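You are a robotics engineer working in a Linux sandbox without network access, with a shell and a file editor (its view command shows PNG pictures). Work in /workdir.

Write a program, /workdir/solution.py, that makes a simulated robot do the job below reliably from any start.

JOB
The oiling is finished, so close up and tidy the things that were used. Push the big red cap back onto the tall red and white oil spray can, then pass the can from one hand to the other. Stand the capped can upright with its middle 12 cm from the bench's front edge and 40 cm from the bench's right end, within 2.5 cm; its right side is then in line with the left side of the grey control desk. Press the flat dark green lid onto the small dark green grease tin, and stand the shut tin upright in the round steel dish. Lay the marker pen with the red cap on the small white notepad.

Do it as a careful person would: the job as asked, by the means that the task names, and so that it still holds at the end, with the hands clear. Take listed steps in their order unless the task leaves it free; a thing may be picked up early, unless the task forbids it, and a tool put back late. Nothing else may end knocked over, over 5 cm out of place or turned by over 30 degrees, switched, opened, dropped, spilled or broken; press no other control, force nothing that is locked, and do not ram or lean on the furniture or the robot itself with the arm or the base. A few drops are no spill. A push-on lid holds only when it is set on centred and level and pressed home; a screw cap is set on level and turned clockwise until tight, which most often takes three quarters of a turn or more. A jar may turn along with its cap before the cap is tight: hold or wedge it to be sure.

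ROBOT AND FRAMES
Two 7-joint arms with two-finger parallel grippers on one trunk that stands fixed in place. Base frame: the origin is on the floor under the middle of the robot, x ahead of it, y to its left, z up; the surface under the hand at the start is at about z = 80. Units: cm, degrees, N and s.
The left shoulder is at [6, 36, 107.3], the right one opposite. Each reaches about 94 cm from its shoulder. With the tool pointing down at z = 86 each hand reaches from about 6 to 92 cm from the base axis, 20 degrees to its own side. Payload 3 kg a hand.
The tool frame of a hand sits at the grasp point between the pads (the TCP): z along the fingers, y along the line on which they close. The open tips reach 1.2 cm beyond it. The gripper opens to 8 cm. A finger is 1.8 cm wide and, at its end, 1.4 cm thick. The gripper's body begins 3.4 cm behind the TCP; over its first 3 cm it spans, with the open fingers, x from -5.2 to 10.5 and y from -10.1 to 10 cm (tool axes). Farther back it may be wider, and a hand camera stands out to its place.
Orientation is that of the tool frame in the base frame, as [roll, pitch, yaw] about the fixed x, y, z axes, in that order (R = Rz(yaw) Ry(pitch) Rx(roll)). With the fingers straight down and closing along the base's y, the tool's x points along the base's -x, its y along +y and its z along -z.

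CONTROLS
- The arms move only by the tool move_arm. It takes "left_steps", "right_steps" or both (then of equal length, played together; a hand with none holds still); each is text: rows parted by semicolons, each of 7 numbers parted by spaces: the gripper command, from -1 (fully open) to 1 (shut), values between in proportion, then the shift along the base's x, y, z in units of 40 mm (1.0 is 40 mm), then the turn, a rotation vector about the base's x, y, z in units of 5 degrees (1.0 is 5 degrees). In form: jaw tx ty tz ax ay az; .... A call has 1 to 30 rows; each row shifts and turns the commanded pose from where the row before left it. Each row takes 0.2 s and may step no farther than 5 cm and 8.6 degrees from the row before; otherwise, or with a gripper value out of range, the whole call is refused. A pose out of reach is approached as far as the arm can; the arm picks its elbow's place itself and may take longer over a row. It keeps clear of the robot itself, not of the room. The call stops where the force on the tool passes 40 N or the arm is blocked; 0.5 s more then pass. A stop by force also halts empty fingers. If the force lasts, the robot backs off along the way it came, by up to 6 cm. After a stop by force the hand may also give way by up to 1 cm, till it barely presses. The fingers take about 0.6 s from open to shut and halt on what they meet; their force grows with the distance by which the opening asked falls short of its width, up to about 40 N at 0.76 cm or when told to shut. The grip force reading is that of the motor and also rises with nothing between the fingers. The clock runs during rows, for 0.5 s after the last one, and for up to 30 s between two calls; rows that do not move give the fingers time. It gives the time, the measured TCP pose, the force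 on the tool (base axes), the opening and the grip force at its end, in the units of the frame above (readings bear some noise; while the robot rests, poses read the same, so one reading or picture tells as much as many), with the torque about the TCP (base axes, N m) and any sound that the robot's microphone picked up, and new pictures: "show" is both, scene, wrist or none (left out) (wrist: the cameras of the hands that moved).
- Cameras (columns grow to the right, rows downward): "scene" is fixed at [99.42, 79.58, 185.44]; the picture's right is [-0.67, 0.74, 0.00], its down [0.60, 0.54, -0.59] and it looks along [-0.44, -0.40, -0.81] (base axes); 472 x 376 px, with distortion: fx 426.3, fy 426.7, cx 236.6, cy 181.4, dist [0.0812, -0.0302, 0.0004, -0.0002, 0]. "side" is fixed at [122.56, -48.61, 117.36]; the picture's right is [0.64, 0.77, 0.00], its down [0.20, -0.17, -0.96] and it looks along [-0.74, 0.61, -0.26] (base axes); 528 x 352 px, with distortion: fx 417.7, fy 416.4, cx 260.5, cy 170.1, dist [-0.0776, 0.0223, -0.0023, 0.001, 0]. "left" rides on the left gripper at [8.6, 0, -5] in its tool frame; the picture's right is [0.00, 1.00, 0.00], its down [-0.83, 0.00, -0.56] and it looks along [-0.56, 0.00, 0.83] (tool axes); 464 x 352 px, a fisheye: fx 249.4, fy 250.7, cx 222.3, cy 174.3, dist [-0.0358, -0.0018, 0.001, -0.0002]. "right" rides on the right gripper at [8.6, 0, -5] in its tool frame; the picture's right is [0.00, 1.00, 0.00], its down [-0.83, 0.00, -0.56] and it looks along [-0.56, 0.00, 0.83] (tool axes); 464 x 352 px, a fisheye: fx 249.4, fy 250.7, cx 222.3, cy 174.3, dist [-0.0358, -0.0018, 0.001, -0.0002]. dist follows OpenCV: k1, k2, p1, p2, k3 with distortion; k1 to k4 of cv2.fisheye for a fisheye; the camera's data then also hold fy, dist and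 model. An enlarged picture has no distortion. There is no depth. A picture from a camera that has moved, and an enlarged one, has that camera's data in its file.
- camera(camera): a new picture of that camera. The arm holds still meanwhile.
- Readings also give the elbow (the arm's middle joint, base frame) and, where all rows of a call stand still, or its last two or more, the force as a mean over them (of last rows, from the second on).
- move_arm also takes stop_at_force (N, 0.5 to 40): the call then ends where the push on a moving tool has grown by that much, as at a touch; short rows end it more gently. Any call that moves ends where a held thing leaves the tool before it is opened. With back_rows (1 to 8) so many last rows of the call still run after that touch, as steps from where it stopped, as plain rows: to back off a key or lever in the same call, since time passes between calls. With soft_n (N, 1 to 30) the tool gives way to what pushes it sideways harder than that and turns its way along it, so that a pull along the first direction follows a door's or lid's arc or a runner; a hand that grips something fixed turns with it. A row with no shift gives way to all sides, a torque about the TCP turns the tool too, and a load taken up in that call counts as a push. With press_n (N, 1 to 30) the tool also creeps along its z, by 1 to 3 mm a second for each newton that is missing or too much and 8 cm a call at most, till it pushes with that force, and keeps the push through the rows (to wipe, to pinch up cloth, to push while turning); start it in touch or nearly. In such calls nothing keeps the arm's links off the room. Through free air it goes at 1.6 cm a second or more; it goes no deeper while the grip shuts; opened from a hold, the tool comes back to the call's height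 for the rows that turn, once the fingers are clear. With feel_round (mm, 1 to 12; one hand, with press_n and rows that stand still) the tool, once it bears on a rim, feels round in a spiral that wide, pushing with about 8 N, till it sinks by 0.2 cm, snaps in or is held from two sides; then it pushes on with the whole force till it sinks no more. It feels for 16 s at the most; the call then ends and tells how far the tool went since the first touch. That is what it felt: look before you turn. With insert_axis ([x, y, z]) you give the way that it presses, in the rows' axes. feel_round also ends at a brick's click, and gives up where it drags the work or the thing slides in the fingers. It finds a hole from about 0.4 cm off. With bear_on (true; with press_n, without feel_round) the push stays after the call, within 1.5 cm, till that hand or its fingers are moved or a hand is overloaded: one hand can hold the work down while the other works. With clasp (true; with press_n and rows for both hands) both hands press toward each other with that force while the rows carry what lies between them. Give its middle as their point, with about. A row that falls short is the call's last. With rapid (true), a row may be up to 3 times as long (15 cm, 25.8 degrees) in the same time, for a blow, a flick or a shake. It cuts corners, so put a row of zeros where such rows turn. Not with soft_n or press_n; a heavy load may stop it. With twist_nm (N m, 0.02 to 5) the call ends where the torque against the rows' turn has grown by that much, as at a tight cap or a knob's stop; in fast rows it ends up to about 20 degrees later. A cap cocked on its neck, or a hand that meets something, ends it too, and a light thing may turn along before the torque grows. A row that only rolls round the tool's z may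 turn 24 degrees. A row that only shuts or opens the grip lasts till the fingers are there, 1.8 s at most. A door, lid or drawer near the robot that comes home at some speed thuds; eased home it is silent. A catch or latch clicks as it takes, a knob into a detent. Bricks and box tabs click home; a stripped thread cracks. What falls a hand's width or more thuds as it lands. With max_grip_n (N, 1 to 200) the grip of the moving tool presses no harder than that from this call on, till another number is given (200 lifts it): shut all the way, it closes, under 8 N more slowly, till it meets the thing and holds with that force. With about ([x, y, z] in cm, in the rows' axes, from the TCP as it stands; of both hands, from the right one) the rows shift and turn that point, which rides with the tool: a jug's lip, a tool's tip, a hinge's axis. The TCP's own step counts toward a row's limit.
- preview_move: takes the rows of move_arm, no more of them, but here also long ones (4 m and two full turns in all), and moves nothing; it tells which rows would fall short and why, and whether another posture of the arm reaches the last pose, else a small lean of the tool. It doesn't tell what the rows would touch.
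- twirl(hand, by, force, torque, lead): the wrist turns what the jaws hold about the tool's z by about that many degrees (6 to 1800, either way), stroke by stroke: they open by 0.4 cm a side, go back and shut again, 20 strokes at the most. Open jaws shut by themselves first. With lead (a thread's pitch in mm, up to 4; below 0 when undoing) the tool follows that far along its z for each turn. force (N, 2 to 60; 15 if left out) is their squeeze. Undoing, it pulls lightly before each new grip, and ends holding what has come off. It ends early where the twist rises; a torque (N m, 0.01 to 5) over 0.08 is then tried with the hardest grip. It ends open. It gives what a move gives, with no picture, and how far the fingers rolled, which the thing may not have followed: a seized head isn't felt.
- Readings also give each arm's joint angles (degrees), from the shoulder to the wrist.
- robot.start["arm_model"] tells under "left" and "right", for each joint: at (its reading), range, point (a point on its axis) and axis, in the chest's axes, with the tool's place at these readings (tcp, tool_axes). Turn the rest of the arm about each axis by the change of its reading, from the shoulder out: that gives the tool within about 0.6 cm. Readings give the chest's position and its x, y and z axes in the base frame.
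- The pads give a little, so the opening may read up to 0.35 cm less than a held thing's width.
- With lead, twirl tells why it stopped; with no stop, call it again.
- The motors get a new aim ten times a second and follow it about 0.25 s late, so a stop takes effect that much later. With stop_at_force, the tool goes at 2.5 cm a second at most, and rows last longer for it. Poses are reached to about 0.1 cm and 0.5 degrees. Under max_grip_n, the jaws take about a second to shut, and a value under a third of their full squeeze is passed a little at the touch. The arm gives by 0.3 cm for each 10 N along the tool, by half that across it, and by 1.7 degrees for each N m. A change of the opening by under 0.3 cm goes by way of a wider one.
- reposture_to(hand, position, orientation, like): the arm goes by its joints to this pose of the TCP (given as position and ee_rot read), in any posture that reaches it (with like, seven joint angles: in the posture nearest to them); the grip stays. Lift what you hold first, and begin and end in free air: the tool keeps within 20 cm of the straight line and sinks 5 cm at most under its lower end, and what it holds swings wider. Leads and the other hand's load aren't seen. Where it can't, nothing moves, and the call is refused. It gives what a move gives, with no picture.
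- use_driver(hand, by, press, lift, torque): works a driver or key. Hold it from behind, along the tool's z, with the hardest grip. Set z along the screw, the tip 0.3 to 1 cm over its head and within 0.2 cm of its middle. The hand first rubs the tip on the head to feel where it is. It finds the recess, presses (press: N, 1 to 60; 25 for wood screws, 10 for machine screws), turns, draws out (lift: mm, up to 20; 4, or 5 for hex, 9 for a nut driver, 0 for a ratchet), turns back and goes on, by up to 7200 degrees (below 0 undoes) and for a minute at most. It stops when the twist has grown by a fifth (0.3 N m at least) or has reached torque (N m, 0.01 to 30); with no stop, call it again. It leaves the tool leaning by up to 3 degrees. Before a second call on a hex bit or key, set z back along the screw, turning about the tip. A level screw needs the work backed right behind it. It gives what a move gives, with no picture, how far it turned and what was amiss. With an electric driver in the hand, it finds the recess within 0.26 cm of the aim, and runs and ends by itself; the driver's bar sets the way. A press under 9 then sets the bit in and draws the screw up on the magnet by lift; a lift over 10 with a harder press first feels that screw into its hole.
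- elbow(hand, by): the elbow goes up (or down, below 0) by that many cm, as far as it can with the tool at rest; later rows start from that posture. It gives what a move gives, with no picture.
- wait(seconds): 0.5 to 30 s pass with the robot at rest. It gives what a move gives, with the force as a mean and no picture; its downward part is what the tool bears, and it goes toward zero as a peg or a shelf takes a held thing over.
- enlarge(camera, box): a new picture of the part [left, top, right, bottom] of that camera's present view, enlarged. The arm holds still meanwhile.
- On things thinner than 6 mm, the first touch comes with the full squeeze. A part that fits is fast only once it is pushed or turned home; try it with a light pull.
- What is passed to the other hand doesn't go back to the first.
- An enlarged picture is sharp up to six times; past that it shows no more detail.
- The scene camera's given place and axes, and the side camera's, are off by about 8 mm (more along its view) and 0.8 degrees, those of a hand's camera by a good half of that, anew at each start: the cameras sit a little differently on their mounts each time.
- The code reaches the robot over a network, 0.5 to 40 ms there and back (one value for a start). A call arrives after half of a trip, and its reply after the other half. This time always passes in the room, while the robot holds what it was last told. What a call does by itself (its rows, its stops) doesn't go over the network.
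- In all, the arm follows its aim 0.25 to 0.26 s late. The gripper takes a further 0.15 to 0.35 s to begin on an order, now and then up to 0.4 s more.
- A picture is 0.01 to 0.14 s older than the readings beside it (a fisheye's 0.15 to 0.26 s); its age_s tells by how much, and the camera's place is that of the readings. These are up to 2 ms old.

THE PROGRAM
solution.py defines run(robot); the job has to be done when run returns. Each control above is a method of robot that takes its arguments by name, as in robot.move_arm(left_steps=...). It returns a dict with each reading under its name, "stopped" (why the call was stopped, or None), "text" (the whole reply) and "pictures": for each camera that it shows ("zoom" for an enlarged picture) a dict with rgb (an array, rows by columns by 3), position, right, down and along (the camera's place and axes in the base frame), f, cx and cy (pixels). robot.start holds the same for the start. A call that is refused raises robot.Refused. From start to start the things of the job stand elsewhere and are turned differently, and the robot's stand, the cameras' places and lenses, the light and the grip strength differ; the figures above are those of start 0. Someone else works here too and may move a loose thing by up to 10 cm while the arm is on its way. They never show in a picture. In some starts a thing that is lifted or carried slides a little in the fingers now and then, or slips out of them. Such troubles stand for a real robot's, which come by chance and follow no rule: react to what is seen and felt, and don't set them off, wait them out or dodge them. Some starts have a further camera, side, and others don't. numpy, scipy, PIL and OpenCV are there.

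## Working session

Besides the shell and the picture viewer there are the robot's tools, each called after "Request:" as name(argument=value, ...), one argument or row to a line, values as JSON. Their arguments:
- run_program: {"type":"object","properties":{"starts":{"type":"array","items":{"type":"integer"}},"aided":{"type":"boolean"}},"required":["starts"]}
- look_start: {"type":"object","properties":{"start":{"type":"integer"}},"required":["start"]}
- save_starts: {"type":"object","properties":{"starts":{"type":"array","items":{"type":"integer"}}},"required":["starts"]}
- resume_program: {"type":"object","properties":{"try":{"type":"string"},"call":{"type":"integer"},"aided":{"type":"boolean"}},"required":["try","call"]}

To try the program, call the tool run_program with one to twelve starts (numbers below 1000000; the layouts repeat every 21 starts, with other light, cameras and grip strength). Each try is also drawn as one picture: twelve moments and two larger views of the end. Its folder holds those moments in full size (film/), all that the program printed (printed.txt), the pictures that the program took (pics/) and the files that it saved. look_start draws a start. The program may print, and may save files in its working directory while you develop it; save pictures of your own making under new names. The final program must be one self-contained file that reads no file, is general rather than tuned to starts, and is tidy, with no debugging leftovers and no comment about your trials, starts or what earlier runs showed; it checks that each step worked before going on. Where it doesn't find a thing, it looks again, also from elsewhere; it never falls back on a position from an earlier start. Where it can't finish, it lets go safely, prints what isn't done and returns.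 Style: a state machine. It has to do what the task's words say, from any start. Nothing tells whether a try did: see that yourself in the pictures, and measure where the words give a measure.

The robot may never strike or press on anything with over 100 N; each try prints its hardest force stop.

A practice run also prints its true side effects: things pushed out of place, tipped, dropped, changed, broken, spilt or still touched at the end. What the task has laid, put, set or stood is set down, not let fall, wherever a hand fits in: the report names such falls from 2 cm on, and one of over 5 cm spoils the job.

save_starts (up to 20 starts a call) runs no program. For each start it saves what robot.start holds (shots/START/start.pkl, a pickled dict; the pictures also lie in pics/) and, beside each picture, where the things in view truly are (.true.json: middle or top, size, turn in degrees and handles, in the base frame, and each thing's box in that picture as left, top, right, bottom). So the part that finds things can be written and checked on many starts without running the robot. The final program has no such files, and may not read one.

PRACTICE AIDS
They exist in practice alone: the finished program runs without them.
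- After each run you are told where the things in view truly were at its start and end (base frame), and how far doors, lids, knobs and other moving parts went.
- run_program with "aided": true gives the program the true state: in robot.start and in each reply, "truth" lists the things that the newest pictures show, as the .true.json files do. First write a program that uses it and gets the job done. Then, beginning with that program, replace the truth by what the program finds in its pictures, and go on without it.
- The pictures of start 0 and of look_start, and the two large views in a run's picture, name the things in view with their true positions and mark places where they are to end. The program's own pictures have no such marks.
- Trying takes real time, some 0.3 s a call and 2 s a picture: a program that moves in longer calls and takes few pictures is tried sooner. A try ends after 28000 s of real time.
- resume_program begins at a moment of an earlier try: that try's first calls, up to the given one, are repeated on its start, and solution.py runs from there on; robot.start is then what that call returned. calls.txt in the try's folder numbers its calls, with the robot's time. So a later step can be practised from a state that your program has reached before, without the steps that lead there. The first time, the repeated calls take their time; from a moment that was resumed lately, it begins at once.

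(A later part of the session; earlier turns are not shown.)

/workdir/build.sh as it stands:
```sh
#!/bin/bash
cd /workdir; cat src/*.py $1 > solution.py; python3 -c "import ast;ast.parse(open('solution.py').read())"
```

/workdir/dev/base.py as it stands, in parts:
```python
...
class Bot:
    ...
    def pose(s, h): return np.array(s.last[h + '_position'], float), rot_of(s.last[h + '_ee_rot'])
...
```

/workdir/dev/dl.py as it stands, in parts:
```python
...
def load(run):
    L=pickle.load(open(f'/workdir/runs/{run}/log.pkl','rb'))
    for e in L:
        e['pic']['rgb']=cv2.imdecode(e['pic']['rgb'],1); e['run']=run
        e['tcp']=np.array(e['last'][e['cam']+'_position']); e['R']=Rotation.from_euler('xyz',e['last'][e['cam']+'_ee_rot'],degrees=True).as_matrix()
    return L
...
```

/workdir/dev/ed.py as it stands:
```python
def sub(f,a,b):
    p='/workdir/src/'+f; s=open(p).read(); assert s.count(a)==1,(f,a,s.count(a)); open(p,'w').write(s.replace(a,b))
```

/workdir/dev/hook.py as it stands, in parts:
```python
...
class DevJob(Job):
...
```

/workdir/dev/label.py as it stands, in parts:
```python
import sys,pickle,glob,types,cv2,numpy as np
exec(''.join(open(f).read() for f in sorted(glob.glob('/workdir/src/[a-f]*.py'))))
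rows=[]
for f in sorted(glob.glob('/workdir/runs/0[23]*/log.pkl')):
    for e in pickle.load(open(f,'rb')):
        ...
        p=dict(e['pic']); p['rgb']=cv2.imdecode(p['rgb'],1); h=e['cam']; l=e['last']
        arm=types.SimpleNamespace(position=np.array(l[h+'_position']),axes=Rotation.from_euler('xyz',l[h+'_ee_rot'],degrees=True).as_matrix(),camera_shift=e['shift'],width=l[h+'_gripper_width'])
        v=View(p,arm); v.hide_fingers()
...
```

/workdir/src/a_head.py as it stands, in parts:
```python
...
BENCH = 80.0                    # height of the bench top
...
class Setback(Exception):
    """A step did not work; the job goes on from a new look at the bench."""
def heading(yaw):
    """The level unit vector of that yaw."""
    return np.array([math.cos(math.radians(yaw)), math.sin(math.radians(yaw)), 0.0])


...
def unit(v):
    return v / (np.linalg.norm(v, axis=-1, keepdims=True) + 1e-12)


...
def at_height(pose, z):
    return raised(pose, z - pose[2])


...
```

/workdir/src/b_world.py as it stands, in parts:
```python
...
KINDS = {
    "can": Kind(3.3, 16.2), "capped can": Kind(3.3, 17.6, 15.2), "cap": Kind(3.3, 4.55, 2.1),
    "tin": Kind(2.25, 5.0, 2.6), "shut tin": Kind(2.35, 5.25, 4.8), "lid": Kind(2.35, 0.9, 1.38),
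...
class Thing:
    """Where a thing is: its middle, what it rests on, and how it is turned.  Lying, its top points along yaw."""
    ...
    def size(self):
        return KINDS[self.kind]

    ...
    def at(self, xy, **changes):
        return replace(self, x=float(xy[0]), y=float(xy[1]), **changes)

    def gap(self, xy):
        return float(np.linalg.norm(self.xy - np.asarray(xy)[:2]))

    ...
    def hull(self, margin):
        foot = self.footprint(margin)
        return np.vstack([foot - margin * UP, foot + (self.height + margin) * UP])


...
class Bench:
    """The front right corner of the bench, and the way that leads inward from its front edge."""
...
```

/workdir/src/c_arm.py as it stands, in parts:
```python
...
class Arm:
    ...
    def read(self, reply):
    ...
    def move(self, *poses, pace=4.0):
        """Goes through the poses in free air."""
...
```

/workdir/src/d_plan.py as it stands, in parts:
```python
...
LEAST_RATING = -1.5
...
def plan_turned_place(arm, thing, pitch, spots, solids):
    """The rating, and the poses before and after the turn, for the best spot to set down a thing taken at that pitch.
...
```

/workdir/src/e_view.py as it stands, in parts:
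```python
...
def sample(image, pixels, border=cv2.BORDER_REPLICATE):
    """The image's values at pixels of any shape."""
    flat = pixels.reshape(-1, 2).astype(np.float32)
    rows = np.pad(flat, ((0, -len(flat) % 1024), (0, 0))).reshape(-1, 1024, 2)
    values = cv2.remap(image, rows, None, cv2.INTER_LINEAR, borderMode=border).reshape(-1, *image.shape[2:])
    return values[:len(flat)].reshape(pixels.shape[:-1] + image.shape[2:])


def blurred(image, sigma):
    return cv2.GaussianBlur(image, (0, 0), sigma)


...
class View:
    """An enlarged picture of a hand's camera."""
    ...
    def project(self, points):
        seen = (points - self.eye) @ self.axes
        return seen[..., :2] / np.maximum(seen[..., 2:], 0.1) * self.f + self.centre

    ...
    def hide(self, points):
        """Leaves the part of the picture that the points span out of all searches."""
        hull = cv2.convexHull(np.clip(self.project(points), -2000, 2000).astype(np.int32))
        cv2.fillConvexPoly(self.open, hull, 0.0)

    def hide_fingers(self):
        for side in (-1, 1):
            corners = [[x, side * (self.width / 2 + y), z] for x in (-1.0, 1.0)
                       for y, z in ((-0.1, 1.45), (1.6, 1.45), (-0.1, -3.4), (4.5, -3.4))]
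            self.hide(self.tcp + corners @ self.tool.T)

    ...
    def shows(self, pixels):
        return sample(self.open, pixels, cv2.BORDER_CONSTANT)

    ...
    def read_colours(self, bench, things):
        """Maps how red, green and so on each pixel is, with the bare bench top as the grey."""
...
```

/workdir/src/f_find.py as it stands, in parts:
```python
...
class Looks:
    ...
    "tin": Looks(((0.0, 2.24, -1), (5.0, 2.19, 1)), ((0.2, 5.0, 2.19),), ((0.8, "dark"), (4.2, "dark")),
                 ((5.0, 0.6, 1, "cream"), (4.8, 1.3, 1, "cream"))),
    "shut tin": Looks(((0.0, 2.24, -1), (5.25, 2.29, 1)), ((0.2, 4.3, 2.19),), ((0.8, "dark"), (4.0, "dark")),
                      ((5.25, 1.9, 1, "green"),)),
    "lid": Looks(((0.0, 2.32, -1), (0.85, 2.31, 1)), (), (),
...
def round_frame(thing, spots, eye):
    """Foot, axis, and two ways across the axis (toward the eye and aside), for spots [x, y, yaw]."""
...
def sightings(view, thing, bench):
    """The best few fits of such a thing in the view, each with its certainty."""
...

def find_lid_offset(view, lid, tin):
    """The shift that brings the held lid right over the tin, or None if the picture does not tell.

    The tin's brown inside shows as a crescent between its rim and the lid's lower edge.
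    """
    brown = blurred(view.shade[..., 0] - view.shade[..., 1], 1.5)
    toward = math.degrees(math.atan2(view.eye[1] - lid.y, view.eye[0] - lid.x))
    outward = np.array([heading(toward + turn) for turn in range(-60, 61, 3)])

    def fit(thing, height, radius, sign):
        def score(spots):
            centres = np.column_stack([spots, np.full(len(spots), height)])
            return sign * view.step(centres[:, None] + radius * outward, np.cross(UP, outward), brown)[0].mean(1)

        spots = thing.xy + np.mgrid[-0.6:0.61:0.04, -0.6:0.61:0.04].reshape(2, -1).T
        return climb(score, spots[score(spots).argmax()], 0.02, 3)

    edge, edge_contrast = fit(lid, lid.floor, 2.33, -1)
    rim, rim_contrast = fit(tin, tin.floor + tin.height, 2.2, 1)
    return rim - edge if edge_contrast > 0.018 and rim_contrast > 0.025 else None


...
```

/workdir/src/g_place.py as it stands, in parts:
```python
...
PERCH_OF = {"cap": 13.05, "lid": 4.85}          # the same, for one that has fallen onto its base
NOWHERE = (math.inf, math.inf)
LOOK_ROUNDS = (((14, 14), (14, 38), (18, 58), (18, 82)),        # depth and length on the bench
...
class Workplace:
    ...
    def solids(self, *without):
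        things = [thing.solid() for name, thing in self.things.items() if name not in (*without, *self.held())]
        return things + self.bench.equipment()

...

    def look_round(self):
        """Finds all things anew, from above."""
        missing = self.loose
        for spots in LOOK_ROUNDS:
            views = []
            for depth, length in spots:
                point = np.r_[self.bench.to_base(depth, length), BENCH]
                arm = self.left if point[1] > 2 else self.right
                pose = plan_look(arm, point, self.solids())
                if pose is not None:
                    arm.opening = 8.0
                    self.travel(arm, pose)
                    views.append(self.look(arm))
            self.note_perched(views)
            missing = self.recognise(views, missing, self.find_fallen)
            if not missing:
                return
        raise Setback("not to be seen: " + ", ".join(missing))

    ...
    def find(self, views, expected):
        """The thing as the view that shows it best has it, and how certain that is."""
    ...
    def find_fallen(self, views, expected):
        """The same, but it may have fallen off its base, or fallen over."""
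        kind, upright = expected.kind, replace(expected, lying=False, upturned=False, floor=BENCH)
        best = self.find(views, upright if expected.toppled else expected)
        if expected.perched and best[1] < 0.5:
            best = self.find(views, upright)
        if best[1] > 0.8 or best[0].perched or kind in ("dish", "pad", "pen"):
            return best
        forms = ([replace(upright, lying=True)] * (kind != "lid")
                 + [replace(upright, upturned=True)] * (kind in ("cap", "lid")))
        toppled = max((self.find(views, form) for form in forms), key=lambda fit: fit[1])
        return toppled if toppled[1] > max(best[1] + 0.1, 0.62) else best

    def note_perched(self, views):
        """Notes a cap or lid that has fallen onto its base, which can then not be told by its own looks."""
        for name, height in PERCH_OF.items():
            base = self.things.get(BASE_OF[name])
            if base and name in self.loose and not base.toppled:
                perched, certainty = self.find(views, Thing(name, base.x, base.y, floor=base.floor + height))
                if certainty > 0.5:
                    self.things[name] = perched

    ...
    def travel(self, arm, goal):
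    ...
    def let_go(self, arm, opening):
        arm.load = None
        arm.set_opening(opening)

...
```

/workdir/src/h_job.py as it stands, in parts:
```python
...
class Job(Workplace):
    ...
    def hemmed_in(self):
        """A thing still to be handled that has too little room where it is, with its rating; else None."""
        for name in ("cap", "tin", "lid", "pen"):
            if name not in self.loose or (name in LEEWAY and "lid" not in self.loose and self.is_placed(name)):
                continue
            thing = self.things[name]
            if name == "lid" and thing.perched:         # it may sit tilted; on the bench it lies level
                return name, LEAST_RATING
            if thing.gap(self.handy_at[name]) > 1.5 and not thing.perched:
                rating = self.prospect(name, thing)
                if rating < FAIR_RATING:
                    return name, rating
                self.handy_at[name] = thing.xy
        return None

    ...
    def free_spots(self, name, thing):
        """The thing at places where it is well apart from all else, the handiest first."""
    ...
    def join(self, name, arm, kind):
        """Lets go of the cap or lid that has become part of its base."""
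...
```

```bash
cd /workdir; python3 - <<'E'
exec(open('/workdir/dev/ed.py').read())
sub('f_find.py','''                 ((5.0, 0.6, 1, "cream"), (4.8, 1.3, 1, "cream"))),''','''                 ((5.0, 0.6, 1, "cream"), (4.8, 1.3, 1, "cream"), (0.0, 1.6, -1, "green"))),''')
sub('f_find.py','''                      ((5.25, 1.9, 1, "green"),)),''','''                      ((5.25, 1.9, 1, "green"), (0.0, 1.6, -1, "green"))),''')
sub('f_find.py','''def find_lid_offset(''','''def has_label(views, thing):
    """Whether there is print on the thing's top, as on the lid but not under the tin; None if no view faces it."""
    u, v = np.mgrid[-0.9:0.91:0.1, -0.9:0.91:0.1].reshape(2, -1, 1)
    answer, best = None, 0.45
    for view in views:
        foot, axis, toward, aside, _, _ = round_frame(thing, np.array([[thing.x, thing.y, thing.yaw]]), view.eye)
        top = foot + thing.size.length * axis
        pixels = view.project(top + u * toward + v * aside)
        facing = (unit(view.eye - top) * axis).sum() * view.shows(pixels).min()
        if facing > best:
            grey = view.shade.mean(2)
            detail = sample(grey - blurred(grey, 0.4 * view.f / np.linalg.norm(view.eye - top)), pixels)
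            answer, best = bool(np.percentile(detail, 95) - np.median(detail) > 0.11), facing
    return answer


def right_way_round(views, tin):
    """The shut tin with its lid at the end where the views show it."""
    other = replace(tin, yaw=tin.yaw + 180) if tin.lying else replace(tin, upturned=not tin.upturned)
    return other if has_label(views, other) or has_label(views, tin) is False else tin


def find_lid_offset(''')
sub('g_place.py','''        if best[1] > 0.8 or best[0].perched or kind in ("dish", "pad", "pen"):
            return best
        forms = ([replace(upright, lying=True)] * (kind != "lid")
                 + [replace(upright, upturned=True)] * (kind in ("cap", "lid")))
        toppled = max((self.find(views, form) for form in forms), key=lambda fit: fit[1])
        return toppled if toppled[1] > max(best[1] + 0.1, 0.62) else best
''','''        if best[1] < 0.8 and not best[0].perched and kind not in ("dish", "pad", "pen"):
            forms = ([replace(upright, lying=True)] * (kind != "lid")
                     + [replace(upright, upturned=True)] * (kind in ("cap", "lid", "tin")))
            toppled = max((self.find(views, form) for form in forms), key=lambda fit: fit[1])
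            if toppled[1] > max(best[1] + 0.1, 0.62):
                best = toppled
        return (right_way_round(views, best[0]), best[1]) if kind == "shut tin" else best
''')
sub('g_place.py','''                if certainty > 0.5:
                    self.things[name] = perched''','''                if certainty > 0.5 and (name == "cap" or has_label(views, perched)):
                    self.things[name] = perched''')
E
cat > dev/label2.py <<'E'
import sys,pickle,glob,types,cv2,numpy as np
exec(''.join(open(f).read() for f in sorted(glob.glob('/workdir/src/[a-f]*.py'))).replace("answer, best = bool(np.percentile(detail, 95) - np.median(detail) > 0.11), facing","answer, best = np.percentile(detail, 95) - np.median(detail), facing"))
R={'up':[],'dn':[],'lid':[]}
for f in sorted(glob.glob('/workdir/runs/0[23]*/log.pkl')):
    for e in pickle.load(open(f,'rb')):
        if 'look_round' not in e['tag']: continue
        p=dict(e['pic']); p['rgb']=cv2.imdecode(p['rgb'],1); h=e['cam']; l=e['last']
        arm=types.SimpleNamespace(position=np.array(l[h+'_position']),axes=Rotation.from_euler('xyz',l[h+'_ee_rot'],degrees=True).as_matrix(),camera_shift=e['shift'],width=l[h+'_gripper_width'])
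        t=e['truth'].get('tin'); k=e.get('things',{}).get('tin')
        if not(t and k and k['kind']=='shut tin' and not 20<t['tilt']<160): continue
        v=View(p,arm); v.hide_fingers()
        if 'can' in e['things']: v.hide(Thing(**e['things']['can']).hull(0.1))
        th=Thing('shut tin',*(np.array(t['centre'][:2])+np.random.randn(2)*0.15),floor=t['centre'][2]-(2.5 if t['tilt']<90 else 2.75))
        a=has_label([v],th)
        if a is not None: R['up' if t['tilt']<90 else 'dn'].append(a)
for k,v in R.items():
    if v: print(k,len(v),np.percentile(v,[0,1,5,50,100]).round(2))
E
python3 dev/label2.py
```

```text
up 285 [0.2  0.27 0.28 0.36 0.54]
dn 7 [0.01 0.01 0.01 0.01 0.01]
```

```bash
cd /workdir; cat > dev/inject2.py <<'E'

# ======================= fault injection over the base (development only) =======================
import random
_bring=DevJob.bring
def _inj_bring(s,arm,name):
    if not hasattr(s,'due'): s.rnd=random.Random(time.time_ns()); s.due=dict(cap=1,lid=2,tin=1)
    if name=='tin' and s.due.get(name):
        s.due[name]-=1
        spots=s.free_spots(name,s.things[name])[:60:2]
        th=arm.load.thing; _,before,after=plan_turned_place(arm,th,arm.pose[4],spots,s.solids())
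        s.travel(arm,before); after[4]=s.rnd.choice([85,110,118]); arm.move(at_height(after,BENCH+8.5))
        s.let_go(arm,7.0); print('   inject tin',after.round(0),'call',s.robot.n); s.patience+=2; s.things[name]=th.at(after); raise Setback('injected drop')
    place=_bring(s,arm,name)
    if s.due.get(name):
        s.due[name]-=1; r=s.rnd.uniform(0.1,1.5); off=r*heading(s.rnd.uniform(0,360))
        p=arm.pose.copy(); p[:2]=place[:2]+off[:2]; arm.move(p); s.let_go(arm,min(8,arm.width+1.0))
        print('   inject',name,'off %.1f'%r,'call',s.robot.n); s.patience+=1; raise Setback('injected drop')
    return place
DevJob.bring=_inj_bring
_lr=DevJob.look_round
def _look_round(s):
    try: _lr(s)
    finally:
        if s.robot.n>40: print('      ',s.robot.n,'; '.join('%s %s t%s -> %s'%(n,TRUTH[n]['centre'],TRUTH[n]['tilt'],n in s.things and 'P'*s.things[n].perched+'U'*s.things[n].upturned+'L'*s.things[n].lying) for n in ('cap','lid','tin') if n in TRUTH and n in s.loose and (TRUTH[n]['tilt']>3 or (n!='tin' and TRUTH[n]['centre'][2]>83))))
DevJob.look_round=_look_round
E
./build.sh "dev/hook.py dev/inject2.py"
```

```text
(no output)
```

Request:
run_program(
  starts=[0,3,7,15,20,13],
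  aided=true,
)

```text
start 0: the program ran to its end; ended at 506 s after 321 calls; force stops 0; side effects: lubricant/cap on the floor; picture: runs/040_start0/film.png
truly, at the start (base frame, cm): penetrating oil can middle [66.2, 23.0, 88.1], turned -90.0 degrees; front of the bench top [58.2, 35.0, 80.0], turned -90.0 degrees; grease tin middle [68.1, 5.5, 82.5], turned 39.0 degrees; parts dish top [52.3, 11.7, 81.4], turned -176.0 degrees; marker pen middle [68.0, -21.0, 80.9], turned -90.0 degrees; pad of test records middle [55.6, -15.9, 80.4], turned 87.0 degrees; grease tin lid middle [67.0, -7.0, 80.5], turned -90.0 degrees; end cap middle [81.7, -15.6, 82.9], turned -90.0 degrees; end cap middle [81.5, -20.6, 82.9], turned -50.0 degrees; steel parts dish middle [52.3, 11.7, 82.1], turned -176.0 degrees; end cap middle [81.7, -25.6, 82.9], turned -10.0 degrees; finished cylinder middle [81.7, -15.6, 81.5], turned -90.0 degrees; tray of finished cylinders middle [79.2, -20.5, 80.6], turned -90.0 degrees; finished cylinder middle [81.5, -20.6, 81.5], turned -50.0 degrees; lid middle [65.0, 35.0, 82.3], turned -90.0 degrees; finished cylinder middle [81.7, -25.6, 81.5], turned -10.0 degrees
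truly, at the end (base frame, cm): penetrating oil can middle [65.0, 22.9, 88.1], turned -92.0 degrees; front of the bench top [58.2, 35.0, 80.0], turned -90.0 degrees; grease tin middle [68.1, 5.5, 82.5], turned 39.0 degrees; parts dish top [52.3, 11.7, 81.4], turned -176.0 degrees; marker pen middle [68.0, -21.0, 80.9], turned -90.0 degrees; pad of test records middle [55.6, -15.9, 80.4], turned 87.0 degrees; red disc part middle [91.0, 39.5, 83.9], turned -90.0 degrees; upper coils middle [92.0, 21.4, 92.9], slid to 0.0 (shut 0.0, open 0.8)
truly, parts that move: upper coils slides from 0 (shut) to 8 (open) mm: 0 at the start, 0 to 0 on the way, 0 at the end; spring feeder slide slides from 0 (shut) to 66 (open) mm: 0 at the start, 0 to 0 on the way, 0 at the end
   inject cap off 1.0 call 48
cap_can: injected drop
   at call 48
   off 68 cap [-3.5 12. ] [68.3, 23.0, 95.2] 30
   off 86 cap [-3.5 12. ] [68.3, 23.0, 95.2] 30
       107 cap [68.3, 23.0, 95.2] t30 -> P
cap_can: the cap did not snap onto the can
   at call 133
put_back: the cap is not seen where it was
       201 cap [66.1, 22.9, 103.1] t29 -> P
survey: not to be seen: cap
   at call 201
       262 cap [66.1, 22.9, 103.1] t29 -> P
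survey: not to be seen: cap
   at call 262
       319 cap [66.1, 22.9, 103.1] t29 -> P
survey: not to be seen: cap
   at call 319
Not done: push the cap onto the can; pass the can to the other hand; stand the can in its place; press the lid onto the tin; stand the tin in the dish; lay the pen on the notepad

start 3: the program ran to its end; ended at 665 s after 415 calls; force stops 0; side effects: none; picture: runs/040_start3/film.png
truly, at the start (base frame, cm): penetrating oil can middle [67.3, 18.7, 88.1], turned -61.0 degrees; front of the bench top [58.2, 30.0, 80.0], turned -90.0 degrees; grease tin middle [70.8, 0.7, 82.5], turned -21.0 degrees; parts dish top [51.0, 18.0, 81.4], turned 102.0 degrees; marker pen middle [67.4, -22.6, 80.9], turned -101.0 degrees; pad of test records middle [50.7, -24.7, 80.4], turned 28.0 degrees; grease tin lid middle [67.0, -12.0, 80.5], turned -90.0 degrees; lid middle [65.0, 30.0, 82.3], turned -90.0 degrees; steel parts dish middle [51.0, 18.0, 82.1], turned 102.0 degrees; tray of finished cylinders middle [79.2, -25.5, 80.6], turned -90.0 degrees; end cap middle [81.5, -25.6, 82.9], turned -50.0 degrees; end cap middle [81.7, -20.6, 82.9], turned -90.0 degrees; end cap middle [81.7, -30.6, 82.9], turned -10.0 degrees; finished cylinder middle [81.5, -25.6, 81.5], turned -50.0 degrees; finished cylinder middle [81.7, -20.6, 81.5], turned -90.0 degrees
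truly, at the end (base frame, cm): penetrating oil can middle [56.1, -10.0, 88.1], turned -120.0 degrees; front of the bench top [58.2, 30.0, 80.0], turned -90.0 degrees; grease tin middle [70.8, 0.7, 82.5], turned -21.0 degrees; parts dish top [51.0, 18.0, 81.4], turned 102.0 degrees; marker pen middle [67.4, -22.6, 80.9], turned -101.0 degrees; pad of test records middle [50.7, -24.7, 80.4], turned 28.0 degrees; red disc part middle [91.0, 34.5, 83.9], turned -90.0 degrees; lid middle [56.1, -10.0, 95.3], turned 36.0 degrees; steel parts dish middle [51.0, 18.0, 82.1], turned 102.0 degrees
truly, parts that move: spring feeder slide slides from 0 (shut) to 66 (open) mm: 0 at the start, 0 to 0 on the way, 0 at the end; upper coils slides from 0 (shut) to 8 (open) mm: 0 at the start, 0 to 0 on the way, 0 at the end
   inject cap off 0.5 call 47
cap_can: injected drop
   at call 47
       65 
cap_can: the cap slipped out of the left hand
   at call 80
       100 
   inject lid off 0.9 call 192
shut_tin: injected drop
   at call 192
       249 lid [76.6, 2.4, 81.2] t155 -> 
survey: not to be seen: lid
   at call 249
       305 lid [76.6, 2.4, 81.2] t155 -> 
survey: not to be seen: lid
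   at call 305
       359 lid [76.6, 2.4, 81.2] t155 -> 
survey: not to be seen: lid
   at call 359
       413 lid [76.6, 2.4, 81.2] t155 -> 
survey: not to be seen: lid
   at call 413
Not done: press the lid onto the tin; stand the tin in the dish; lay the pen on the notepad

start 7: the program ran to its end; ended at 656 s after 303 calls; force stops 0; side effects: none; picture: runs/040_start7/film.png
truly, at the start (base frame, cm): penetrating oil can middle [76.0, 20.3, 88.1], turned -167.0 degrees; front of the bench top [63.2, 35.0, 80.0], turned -90.0 degrees; grease tin middle [75.8, 3.9, 82.5], turned -118.0 degrees; parts dish top [59.1, 14.4, 81.4], turned 123.0 degrees; marker pen middle [73.5, -20.4, 80.9], turned 80.0 degrees; pad of test records middle [56.1, -20.3, 80.4], turned 30.0 degrees; lid middle [70.0, 35.0, 82.3], turned -90.0 degrees; steel parts dish middle [59.1, 14.4, 82.1], turned 123.0 degrees; grease tin lid middle [72.0, -7.0, 80.5], turned -90.0 degrees
truly, at the end (base frame, cm): penetrating oil can middle [76.0, 20.3, 88.1], turned -167.0 degrees; front of the bench top [63.2, 35.0, 80.0], turned -90.0 degrees; grease tin middle [75.8, 3.9, 82.5], turned -117.0 degrees; parts dish top [59.1, 14.4, 81.4], turned 123.0 degrees; marker pen middle [73.5, -20.4, 80.9], turned 80.0 degrees; pad of test records middle [56.1, -20.3, 80.4], turned 30.0 degrees; steel parts dish middle [59.1, 14.4, 82.1], turned 123.0 degrees; lid middle [78.3, 13.7, 82.3], turned -149.0 degrees; red disc part middle [96.1, 39.5, 83.9], turned -90.0 degrees
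truly, parts that move: spring feeder slide slides from 0 (shut) to 66 (open) mm: 0 at the start, 0 to 0 on the way, 0 at the end
   inject cap off 1.4 call 46
cap_can: injected drop
   at call 46
       65 
cap_can: no hand gets at the cap
   at call 65
       84 
cap_can: no hand gets at the cap
   at call 84
       102 
cap_can: no hand gets at the cap
   at call 102
       120 
cap_can: no hand gets at the cap
   at call 120
       138 
cap_can: no hand gets at the cap
   at call 138
       156 
cap_can: no hand gets at the cap
   at call 156
       175 
cap_can: no hand gets at the cap
   at call 175
       193 
cap_can: no hand gets at the cap
   at call 193
       211 
cap_can: no hand gets at the cap
   at call 211
       229 
cap_can: no hand gets at the cap
   at call 229
       247 
cap_can: no hand gets at the cap
   at call 247
       265 
cap_can: no hand gets at the cap
   at call 265
       283 
cap_can: no hand gets at the cap
   at call 283
       301 
cap_can: no hand gets at the cap
   at call 301
Not done: push the cap onto the can; pass the can to the other hand; stand the can in its place; press the lid onto the tin; stand the tin in the dish; lay the pen on the notepad

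start 15: the program ran to its end; ended at 805 s after 454 calls; force stops 0; side effects: none; picture: runs/040_start15/film.png
truly, at the start (base frame, cm): penetrating oil can middle [74.9, 20.6, 88.1], turned 24.0 degrees; front of the bench top [63.2, 35.0, 80.0], turned -90.0 degrees; grease tin middle [74.3, 11.4, 82.5], turned 172.0 degrees; parts dish top [61.2, 12.0, 81.4], turned -90.0 degrees; marker pen middle [70.3, -21.1, 80.9], turned -74.0 degrees; pad of test records middle [55.8, -20.6, 80.4], turned -3.0 degrees; lid middle [70.0, 35.0, 82.3], turned -90.0 degrees; steel parts dish middle [61.2, 12.0, 82.1], turned -90.0 degrees; grease tin lid middle [72.0, -7.0, 80.5], turned -90.0 degrees; end cap middle [86.7, -15.7, 82.9], turned -90.0 degrees; end cap middle [86.5, -20.6, 82.9], turned -50.0 degrees; tray of finished cylinders middle [84.2, -20.5, 80.6], turned -90.0 degrees; finished cylinder middle [86.7, -15.7, 81.5], turned -90.0 degrees; end cap middle [86.7, -25.7, 82.9], turned -10.0 degrees; upper coils middle [97.0, 21.3, 92.9], slid to 0.0 (shut 0.0, open 0.8); finished cylinder middle [86.5, -20.6, 81.5], turned -50.0 degrees
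truly, at the end (base frame, cm): penetrating oil can middle [61.2, -5.1, 88.1], turned -3.0 degrees; front of the bench top [63.2, 35.0, 80.0], turned -90.0 degrees; grease tin middle [74.3, 11.4, 82.5], turned 172.0 degrees; parts dish top [61.2, 12.4, 81.4], turned -88.0 degrees; marker pen middle [70.3, -21.1, 80.9], turned -74.0 degrees; pad of test records middle [55.8, -20.6, 80.4], turned -3.0 degrees; red disc part middle [96.1, 39.5, 83.9], turned -90.0 degrees; upper coils middle [97.0, 21.3, 92.9], slid to 0.0 (shut 0.0, open 0.8)
truly, parts that move: upper coils slides from 0 (shut) to 8 (open) mm: 0 at the start, 0 to 0 on the way, 0 at the end; spring feeder slide slides from 0 (shut) to 66 (open) mm: 0 at the start, 0 to 0 on the way, 0 at the end; parts scale tare button slides from 0 (shut) to 2 (open) mm: -0 at the start, -0 to -0 on the way, -0 at the end
   inject cap off 0.2 call 46
cap_can: injected drop
   at call 46
       64 cap [74.5, 20.1, 95.4] t6 -> P
   inject lid off 0.8 call 151
shut_tin: injected drop
   at call 151
       170 lid [70.8, 17.4, 80.5] t180 -> U
turn_over: the lid is not seen where it was
   at call 180
       200 lid [70.8, 17.4, 80.5] t180 -> U
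turn_over: the hand met something on its way to the lid
   at call 211
       231 lid [70.8, 17.4, 80.5] t180 -> U
       269 
   inject lid off 1.1 call 292
shut_tin: injected drop
   at call 292
   off 311 lid [-22.8 -42.5] [79.8, 9.9, 80.9] 170
       346 lid [79.8, 9.9, 80.9] t170 -> 
survey: not to be seen: lid
   at call 346
   off 364 lid [-22.8 -42.5] [79.8, 9.9, 80.9] 170
       399 lid [79.8, 9.9, 80.9] t170 -> 
survey: not to be seen: lid
   at call 399
   off 417 lid [-22.8 -42.5] [79.8, 9.9, 80.9] 170
       452 lid [79.8, 9.9, 80.9] t170 -> 
survey: not to be seen: lid
   at call 452
Not done: press the lid onto the tin; stand the tin in the dish; lay the pen on the notepad

start 20: the program ran to its end; ended at 671 s after 335 calls; force stops 0; side effects: none; picture: runs/040_start20/film.png
truly, at the start (base frame, cm): penetrating oil can middle [75.6, 26.8, 88.1], turned -137.0 degrees; front of the bench top [63.2, 40.0, 80.0], turned -90.0 degrees; grease tin middle [74.6, 15.9, 82.5], turned 82.0 degrees; parts dish top [58.1, 22.5, 81.4], turned -15.0 degrees; marker pen middle [72.8, -13.3, 80.9], turned -101.0 degrees; pad of test records middle [61.2, -13.0, 80.4], turned -133.0 degrees; lid middle [70.0, 40.0, 82.3], turned -90.0 degrees; steel parts dish middle [58.1, 22.5, 82.1], turned -15.0 degrees; grease tin lid middle [72.0, -2.0, 80.5], turned -90.0 degrees; end cap middle [86.7, -10.7, 82.9], turned -90.0 degrees; end cap middle [86.5, -15.6, 82.9], turned -50.0 degrees
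truly, at the end (base frame, cm): penetrating oil can middle [75.6, 26.8, 88.1], turned -137.0 degrees; front of the bench top [63.2, 40.0, 80.0], turned -90.0 degrees; grease tin middle [74.6, 15.9, 82.5], turned 82.0 degrees; parts dish top [58.1, 22.5, 81.4], turned -15.0 degrees; marker pen middle [72.8, -13.3, 80.9], turned -101.0 degrees; pad of test records middle [61.2, -13.0, 80.4], turned -133.0 degrees; lid middle [74.1, 25.3, 95.2], turned -85.0 degrees; steel parts dish middle [58.1, 22.5, 82.1], turned -15.0 degrees; upper coils middle [97.0, 26.3, 92.9], slid to 0.0 (shut 0.0, open 0.8); red disc part middle [96.1, 44.5, 83.9], turned -90.0 degrees
truly, parts that move: upper coils slides from 0 (shut) to 8 (open) mm: 0 at the start, 0 to 0 on the way, 0 at the end; spring feeder slide slides from 0 (shut) to 66 (open) mm: 0 at the start, 0 to 0 on the way, 0 at the end; cap pusher slides from 0 (shut) to 83 (open) mm: 0 at the start, 0 to 0 on the way, 0 at the end
   inject cap off 1.3 call 50
cap_can: injected drop
   at call 50
   off 68 cap [4.3 3.1] [74.1, 25.3, 95.3] 31
   off 68 can [-16.7  -6.7] [75.6, 26.8, 88.1] 0
       68 cap [74.1, 25.3, 95.3] t31 -> 
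make_room: the left hand met something on its way down
   at call 72
   off 93 cap [5.1 3.8] [74.1, 25.3, 95.2] 29
   off 93 can [-16.7  -6.7] [75.6, 26.8, 88.1] 0
       93 cap [74.1, 25.3, 95.2] t29 -> 
cap_can: no hand gets at the cap
   at call 93
   off 111 cap [5.  3.6] [74.1, 25.3, 95.2] 29
   off 111 can [-16.5  -6.7] [75.6, 26.8, 88.1] 0
       111 cap [74.1, 25.3, 95.2] t29 -> 
cap_can: no hand gets at the cap
   at call 111
   off 129 cap [5.4 3.7] [74.1, 25.3, 95.2] 29
   off 129 can [-17.1  -6.7] [75.6, 26.8, 88.1] 0
       129 cap [74.1, 25.3, 95.2] t29 -> 
cap_can: no hand gets at the cap
   at call 129
   off 147 cap [5.  3.6] [74.1, 25.3, 95.2] 29
   off 147 can [-16.7  -6.8] [75.6, 26.8, 88.1] 0
       147 cap [74.1, 25.3, 95.2] t29 -> 
cap_can: no hand gets at the cap
   at call 147
   off 166 cap [5.3 3.7] [74.1, 25.3, 95.2] 29
   off 166 can [-16.6  -6.7] [75.6, 26.8, 88.1] 0
       166 cap [74.1, 25.3, 95.2] t29 -> 
cap_can: no hand gets at the cap
   at call 166
   off 184 cap [5.4 3.7] [74.1, 25.3, 95.2] 29
   off 184 can [-16.8  -6.7] [75.6, 26.8, 88.1] 0
       184 cap [74.1, 25.3, 95.2] t29 -> 
cap_can: no hand gets at the cap
   at call 184
   off 203 cap [5.5 3.6] [74.1, 25.3, 95.2] 29
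   off 203 can [-16.9  -6.7] [75.6, 26.8, 88.1] 0
       203 cap [74.1, 25.3, 95.2] t29 -> 
cap_can: no hand gets at the cap
   at call 203
   off 222 cap [5.5 3.6] [74.1, 25.3, 95.2] 29
   off 239 cap [5.5 3.6] [74.1, 25.3, 95.2] 29
   off 260 cap [5.5 3.6] [74.1, 25.3, 95.2] 29
       260 cap [74.1, 25.3, 95.2] t29 -> 
survey: not to be seen: cap
   at call 260
   off 279 cap [5.5 3.6] [74.1, 25.3, 95.2] 29
   off 295 cap [5.  4.2] [74.1, 25.3, 95.2] 29
   off 315 cap [5.  4.2] [74.1, 25.3, 95.2] 29
       315 cap [74.1, 25.3, 95.2] t29 -> 
cap_can: no hand gets at the cap
   at call 315
   off 333 cap [5.6 3.7] [74.1, 25.3, 95.2] 29
   off 333 can [-16.7  -6.7] [75.6, 26.8, 88.1] 0
       333 cap [74.1, 25.3, 95.2] t29 -> 
cap_can: no hand gets at the cap
   at call 333
Not done: push the cap onto the can; pass the can to the other hand; stand the can in its place; press the lid onto the tin; stand the tin in the dish; lay the pen on the notepad

start 13: the program ran to its end; ended at 474 s after 268 calls; force stops 0; side effects: none; picture: runs/040_start13/film.png
truly, at the start (base frame, cm): penetrating oil can middle [70.5, 14.3, 88.1], turned 140.0 degrees; front of the bench top [58.2, 30.0, 80.0], turned -90.0 degrees; grease tin middle [55.9, -0.7, 82.5], turned -100.0 degrees; parts dish top [52.3, 14.3, 81.4], turned 148.0 degrees; marker pen middle [68.0, -26.0, 80.9], turned -90.0 degrees; pad of test records middle [52.1, -23.8, 80.4], turned -160.0 degrees; lid middle [65.0, 30.0, 82.3], turned -90.0 degrees; steel parts dish middle [52.3, 14.3, 82.1], turned 148.0 degrees; end cap middle [81.5, -25.6, 82.9], turned -50.0 degrees; end cap middle [81.7, -30.7, 82.9], turned -10.0 degrees; grease tin lid middle [67.0, -12.0, 80.5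], turned -90.0 degrees; end cap middle [81.7, -20.7, 82.9], turned -90.0 degrees; tray of finished cylinders middle [79.2, -25.5, 80.6], turned -90.0 degrees; finished cylinder middle [81.5, -25.6, 81.5], turned -50.0 degrees; finished cylinder middle [81.7, -30.7, 81.5], turned -10.0 degrees; finished cylinder middle [81.7, -20.7, 81.5], turned -90.0 degrees
truly, at the end (base frame, cm): penetrating oil can middle [70.5, 14.3, 88.1], turned 140.0 degrees; front of the bench top [58.2, 30.0, 80.0], turned -90.0 degrees; grease tin middle [55.9, -0.7, 82.5], turned -100.0 degrees; parts dish top [52.3, 14.3, 81.4], turned 148.0 degrees; marker pen middle [68.0, -26.0, 80.9], turned -90.0 degrees; pad of test records middle [52.1, -23.8, 80.4], turned -160.0 degrees; red disc part middle [91.1, 34.5, 83.9], turned -90.0 degrees; steel parts dish middle [52.3, 14.3, 82.1], turned 148.0 degrees; spring feeder slide middle [92.0, 17.5, 82.6], slid to 0.0 (shut 0.0, open 6.6)
truly, parts that move: spring feeder slide slides from 0 (shut) to 66 (open) mm: 0 at the start, 0 to 0 on the way, 0 at the end; cap pusher slides from 0 (shut) to 83 (open) mm: 0 at the start, 0 to 0 on the way, 0 at the end; upper coils slides from 0 (shut) to 8 (open) mm: 0 at the start, 0 to 0 on the way, 0 at the end
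   inject cap off 1.5 call 48
cap_can: injected drop
   at call 48
       102 cap [75.7, -28.5, 83.2] t168 -> 
survey: not to be seen: cap
   at call 102
       159 cap [75.7, -28.5, 83.2] t168 -> 
survey: not to be seen: cap
   at call 159
       213 cap [75.7, -28.5, 83.2] t168 -> 
survey: not to be seen: cap
   at call 213
       266 cap [75.7, -28.5, 83.2] t168 -> 
survey: not to be seen: cap
   at call 266
Not done: push the cap onto the can; pass the can to the other hand; stand the can in its place; press the lid onto the tin; stand the tin in the dish; lay the pen on the notepad
```

```bash
cd /workdir; cat > dev/crop.py <<'E'
import sys,pickle,cv2,numpy as np
out=[]
for spec in sys.argv[2:]:
    run,name,a,b=spec.split(':'); L=pickle.load(open(f'/workdir/runs/{run}/log.pkl','rb')); k=0
    for e in L:
        if int(a)<=e['n']<=int(b) and name in e['truth'] and k<int(sys.argv[1]):
            p=e['pic']; im=cv2.imdecode(p['rgb'],1); c=np.array(e['truth'][name]['centre'])-p['position']
            A=np.column_stack([p['right'],p['down'],p['along']]); s=c@A; u=s[:2]/s[2]*p['f']+[p['cx'],p['cy']]; r=8/s[2]*p['f']
            M=np.array([[r/110,0,u[0]-r],[0,r/110,u[1]-r]]); o=cv2.warpAffine(im,M,(220,220),flags=cv2.WARP_INVERSE_MAP|cv2.INTER_CUBIC)
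            o=np.ascontiguousarray(o[...,::-1]); cv2.putText(o,'%s %d t%s'%(run[4:],e['n'],e['truth'][name]['tilt']),(3,14),0,0.5,(0,255,255),1); out.append(o); k+=1
while len(out)%6: out.append(out[0]*0)
cv2.imwrite('/workdir/dev/a.png',np.vstack([np.hstack(out[i:i+6]) for i in range(0,len(out),6)]))
E
python3 dev/crop.py 3 040_start0:cap:55:107 040_start20:cap:55:70 040_start3:lid:195:249 040_start15:lid:295:346 040_start7:cap:50:66 040_start13:cap:50:102
```

```text
(no output)
```

View /workdir/dev/a.png

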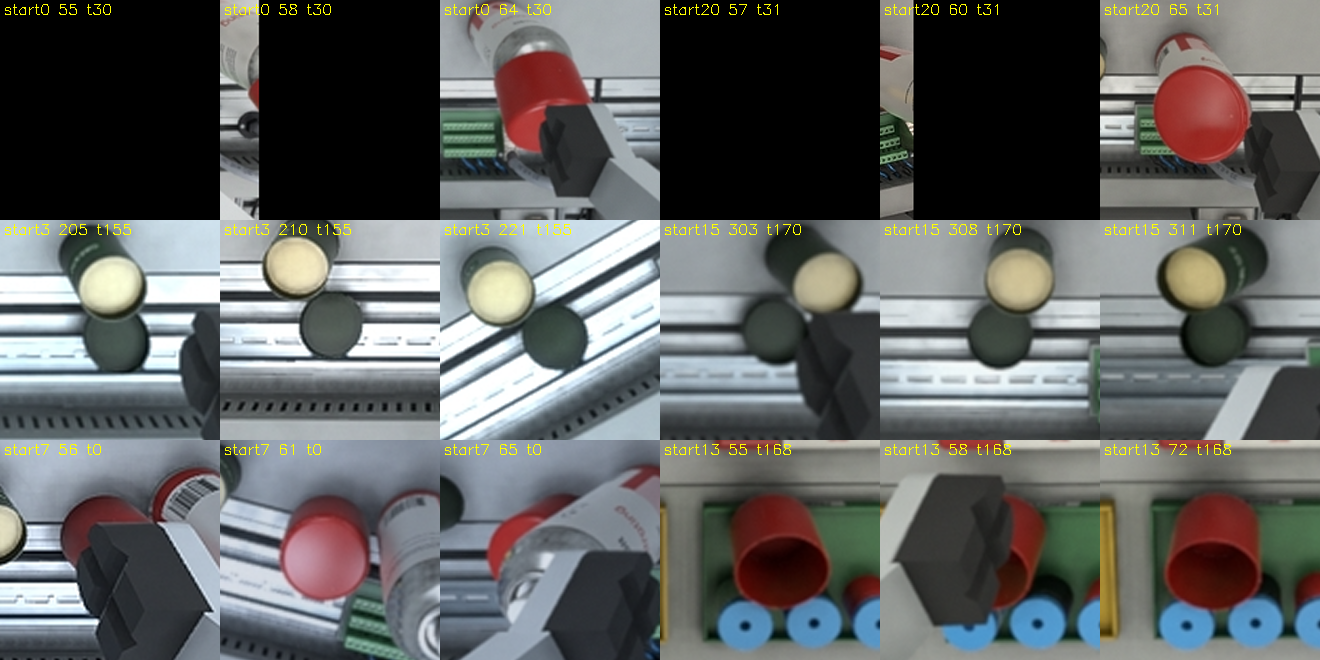

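```bash
cd /workdir; cat > dev/perch.py <<'E'
import sys,pickle,glob,types,cv2,numpy as np,itertools
exec(''.join(open(f).read() for f in sorted(glob.glob('/workdir/src/[a-f]*.py'))).replace("answer, best = bool(np.percentile(detail, 95) - np.median(detail) > 0.11), facing","answer, best = np.percentile(detail, 95) - np.median(detail), facing"))
def mk(e):
    p=dict(e['pic']); p['rgb']=cv2.imdecode(p['rgb'],1); h=e['cam']; l=e['last']
    arm=types.SimpleNamespace(position=np.array(l[h+'_position']),axes=Rotation.from_euler('xyz',l[h+'_ee_rot'],degrees=True).as_matrix(),camera_shift=e['shift'],width=l[h+'_gripper_width'])
    v=View(p,arm); v.hide_fingers(); return v
neg=[];lab={'up':[],'dn':[]}
for f in sorted(glob.glob('/workdir/runs/0[2-4]*/log.pkl')):
    run=f.split('/')[-2]; k=0
    for e in pickle.load(open(f,'rb')):
        if 'look_round' not in e['tag'] or not e.get('bench'): continue
        T=e['truth']; v=None
        if 'lid' in T and T['lid']['centre'][2]<81.5 and not 12<T['lid']['tilt']<150:
            v=mk(e)
            for n,kind in(('can','capped can'),('tin','tin')):
                if n in T: v.hide(Thing(kind,*T[n]['centre'][:2]).hull(0.1))
            a=has_label([v],Thing('lid',*(np.array(T['lid']['centre'][:2])+np.random.randn(2)*0.15)))
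            if a is not None: lab['up' if T['lid']['tilt']<90 else 'dn'].append((round(float(a),2),run,e['n']))
        if 'can' in T and e['things'].get('can',{'kind':'can'})['kind']=='can' and T['can']['tilt']<5:
            pos='cap' in T and 93<T['cap']['centre'][2]<97
            k+=1
            if k>(14 if pos else 4): continue
            v=mk(e); b=Bench(**e['bench']); v.read_colours(b,[Thing(**t) for t in e['things'].values()])
            can=np.array(T['can']['centre'][:2])
            fits=[x for x in sightings(v,Thing('cap',0,0,floor=93.05),b) if x[0].gap(can)<3.3]
            th,c=max(fits,key=lambda x:x[1],default=(None,0))
            if pos: print(run,e['n'],'tilt',T['cap']['tilt'],'c %.2f'%c,th and (th.xy-T['cap']['centre'][:2]).round(1))
            else: neg.append((round(c,2),run,e['n']))
print(len(neg),sorted(neg)[-8:])
print(len(lab['up']),sorted(lab['up'])[:8]); print(len(lab['dn']),sorted(lab['dn'])[-8:])
E
time python3 dev/perch.py
```

```text
024_start11 119 tilt 0 c 0.00 None
024_start11 122 tilt 0 c 0.00 None
040_start0 55 tilt 30 c 0.00 None
040_start0 58 tilt 30 c 0.00 None
040_start0 64 tilt 30 c 0.40 [-0.4 -0. ]
040_start0 68 tilt 30 c 0.15 [-0.2 -0.4]
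040_start0 73 tilt 30 c 0.00 None
040_start0 79 tilt 30 c 0.00 None
040_start0 83 tilt 30 c 0.41 [0.1 0. ]
040_start0 86 tilt 30 c 0.00 None
040_start0 91 tilt 30 c 0.00 None
040_start0 94 tilt 30 c 0.00 None
040_start15 53 tilt 6 c 0.00 None
040_start15 56 tilt 6 c 0.00 None
040_start15 61 tilt 6 c 0.78 [0.2 0.2]
040_start15 64 tilt 6 c 0.45 [0.  0.2]
040_start20 57 tilt 31 c 0.00 None
040_start20 60 tilt 31 c 0.00 None
040_start20 65 tilt 31 c 0.42 [0.6 0.4]
040_start20 68 tilt 31 c 0.12 [0.3 0.1]
040_start20 82 tilt 29 c 0.00 None
040_start20 85 tilt 29 c 0.00 None
040_start20 90 tilt 29 c 0.44 [ 0.7 -0. ]
040_start20 93 tilt 29 c 0.17 [0.3 0.2]
040_start20 100 tilt 29 c 0.00 None
040_start20 103 tilt 29 c 0.00 None
448 [(0, '040_start7', 29), (0.11, '022_start52', 22), (0.11, '025_start10', 22), (0.12, '024_start10', 22), (0.12, '027_start10', 22), (0.12, '039_start10', 26), (0.13, '023_start73', 22), (0.14, '026_start10', 22)]
932 [(0.16, '020_start8', 18), (0.17, '020_start8', 135), (0.17, '023_start71', 18), (0.17, '027_start6', 15), (0.18, '020_start8', 15), (0.18, '021_start50', 18), (0.18, '039_start6', 21), (0.19, '026_start6', 15)]
69 [(0.09, '040_start15', 162), (0.09, '040_start15', 170), (0.09, '040_start15', 192), (0.1, '035_start3', 234), (0.14, '035_start3', 265), (0.16, '038_start7', 168), (0.19, '035_start3', 168), (0.24, '035_start3', 217)]
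real	1m11.378s
user	0m55.932s
sys	0m10.833s
```

```bash
cd /workdir; python3 - <<'E'
exec(open('/workdir/dev/ed.py').read())
sub('g_place.py','''                perched, certainty = self.find(views, Thing(name, base.x, base.y, floor=base.floor + height))
                if certainty > 0.5 and (name == "cap" or has_label(views, perched)):
''','''                perched = Thing(name, base.x, base.y, floor=base.floor + height)
                fits = [fit for view in views for fit in sightings(view, perched, self.bench)
                        if fit[0].gap(base.xy) < base.size.radius]
                perched, certainty = max(fits, key=lambda fit: fit[1], default=(perched, 0.0))
                if certainty > 0.3 and (name == "cap" or has_label(views, perched)):
''')
sub('g_place.py','''        if expected.perched and best[1] < 0.5:''','''        if expected.perched and best[1] < 0.25:''')
sub('g_place.py','''        return (right_way_round(views, best[0]), best[1]) if kind == "shut tin" else best
''','''        if kind in ("shut tin", "lid") and not best[0].upturned:
            return right_way_round(views, best[0]), best[1]
        return best
''')
sub('f_find.py','''def right_way_round(views, tin):
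    """The shut tin with its lid at the end where the views show it."""
    other = replace(tin, yaw=tin.yaw + 180) if tin.lying else replace(tin, upturned=not tin.upturned)
    return other if has_label(views, other) or has_label(views, tin) is False else tin
''','''def right_way_round(views, thing):
    """The lid or shut tin, turned round if its label is not at the end that was taken for its top."""
    other = replace(thing, yaw=thing.yaw + 180) if thing.lying else replace(thing, upturned=True)
    return other if has_label(views, other) or has_label(views, thing) is False else thing
''')
sub('h_job.py','''            if name == "lid" and thing.perched:         # it may sit tilted; on the bench it lies level
                return name, LEAST_RATING
            if thing.gap(self.handy_at[name]) > 1.5 and not thing.perched:''','''            if thing.perched:           # it may sit tilted; on the bench it lies level
                return name, LEAST_RATING
            if thing.gap(self.handy_at[name]) > 1.5:''')
E
cat > dev/perch2.py <<'E'
import sys,pickle,glob,types,cv2,numpy as np,itertools
exec(''.join(open(f).read() for f in sorted(glob.glob('/workdir/src/[a-f]*.py'))))
def mk(e):
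    p=dict(e['pic']); p['rgb']=cv2.imdecode(p['rgb'],1); h=e['cam']; l=e['last']
    arm=types.SimpleNamespace(position=np.array(l[h+'_position']),axes=Rotation.from_euler('xyz',l[h+'_ee_rot'],degrees=True).as_matrix(),camera_shift=e['shift'],width=l[h+'_gripper_width'])
    v=View(p,arm); v.hide_fingers(); return v
neg=[]
for f in sorted(glob.glob('/workdir/runs/0[2-4]*/log.pkl')):
    run=f.split('/')[-2]; k=0
    for e in pickle.load(open(f,'rb')):
        if 'look_round' not in e['tag'] or not e.get('bench'): continue
        T=e['truth']
        if 'tin' in T and e['things'].get('tin',{'kind':'tin'})['kind']=='tin' and T['tin']['tilt']<5:
            pos='lid' in T and 84.5<T['lid']['centre'][2]<87
            k+=1
            if k>8: continue
            v=mk(e); b=Bench(**e['bench']); v.read_colours(b,[Thing(**t) for t in e['things'].values()])
            tin=np.array(T['tin']['centre'][:2])
            fits=[x for x in sightings(v,Thing('lid',0,0,floor=84.85),b) if x[0].gap(tin)<2.25]
            th,c=max(fits,key=lambda x:x[1],default=(None,0))
            if pos: print(run,e['n'],'tilt',T['lid']['tilt'],'c %.2f'%c,th and has_label([v],th))
            else: neg.append((round(c,2),th and has_label([v],th),run,e['n']))
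print(len(neg),sorted(neg,key=lambda r:r[0])[-8:])
E
python3 dev/perch2.py
sed -i 's/s.due=dict(cap=1,lid=2,tin=1)/s.due=dict(INJECT)/; s/^import random/import random\nINJECT=dict(tin=1)/; s/uniform(0.1,1.5)/uniform(*OFF[name])/; s/^_bring=/OFF=dict(cap=(0.3,1.3),lid=(0.0,0.6))\n_bring=/' dev/inject2.py; ./build.sh "dev/hook.py dev/inject2.py"
```

```text
035_start20 123 tilt 16 c 0.71 True
035_start20 127 tilt 16 c 0.84 True
035_start20 130 tilt 16 c 0.72 True
701 [(0.42, True, '025_start4', 22), (0.43, True, '026_start4', 72), (0.43, True, '027_start4', 22), (0.44, True, '022_start52', 22), (0.44, True, '025_start10', 22), (0.44, True, '026_start4', 22), (0.44, True, '027_start4', 74), (0.44, True, '039_start4', 26)]
```

```bash
cd /workdir; python3 - <<'E'
exec(open('/workdir/dev/ed.py').read())
sub('g_place.py','''if certainty > 0.3 and (name == "cap" or''','''if certainty > PERCH_CERTAINTY[name] and (name == "cap" or''')
sub('g_place.py','''if expected.perched and best[1] < 0.25:''','''if expected.perched and best[1] < PERCH_CERTAINTY[kind]:''')
sub('g_place.py','''NOWHERE = (''','''PERCH_CERTAINTY = {"cap": 0.3, "lid": 0.55}     # a cap can hang aslant on the nozzle, and then fits less well
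NOWHERE = (''')
E
./build.sh "dev/hook.py dev/inject2.py"; grep -n "^INJECT" solution.py
```

```text
1798:INJECT=dict(tin=1)
```

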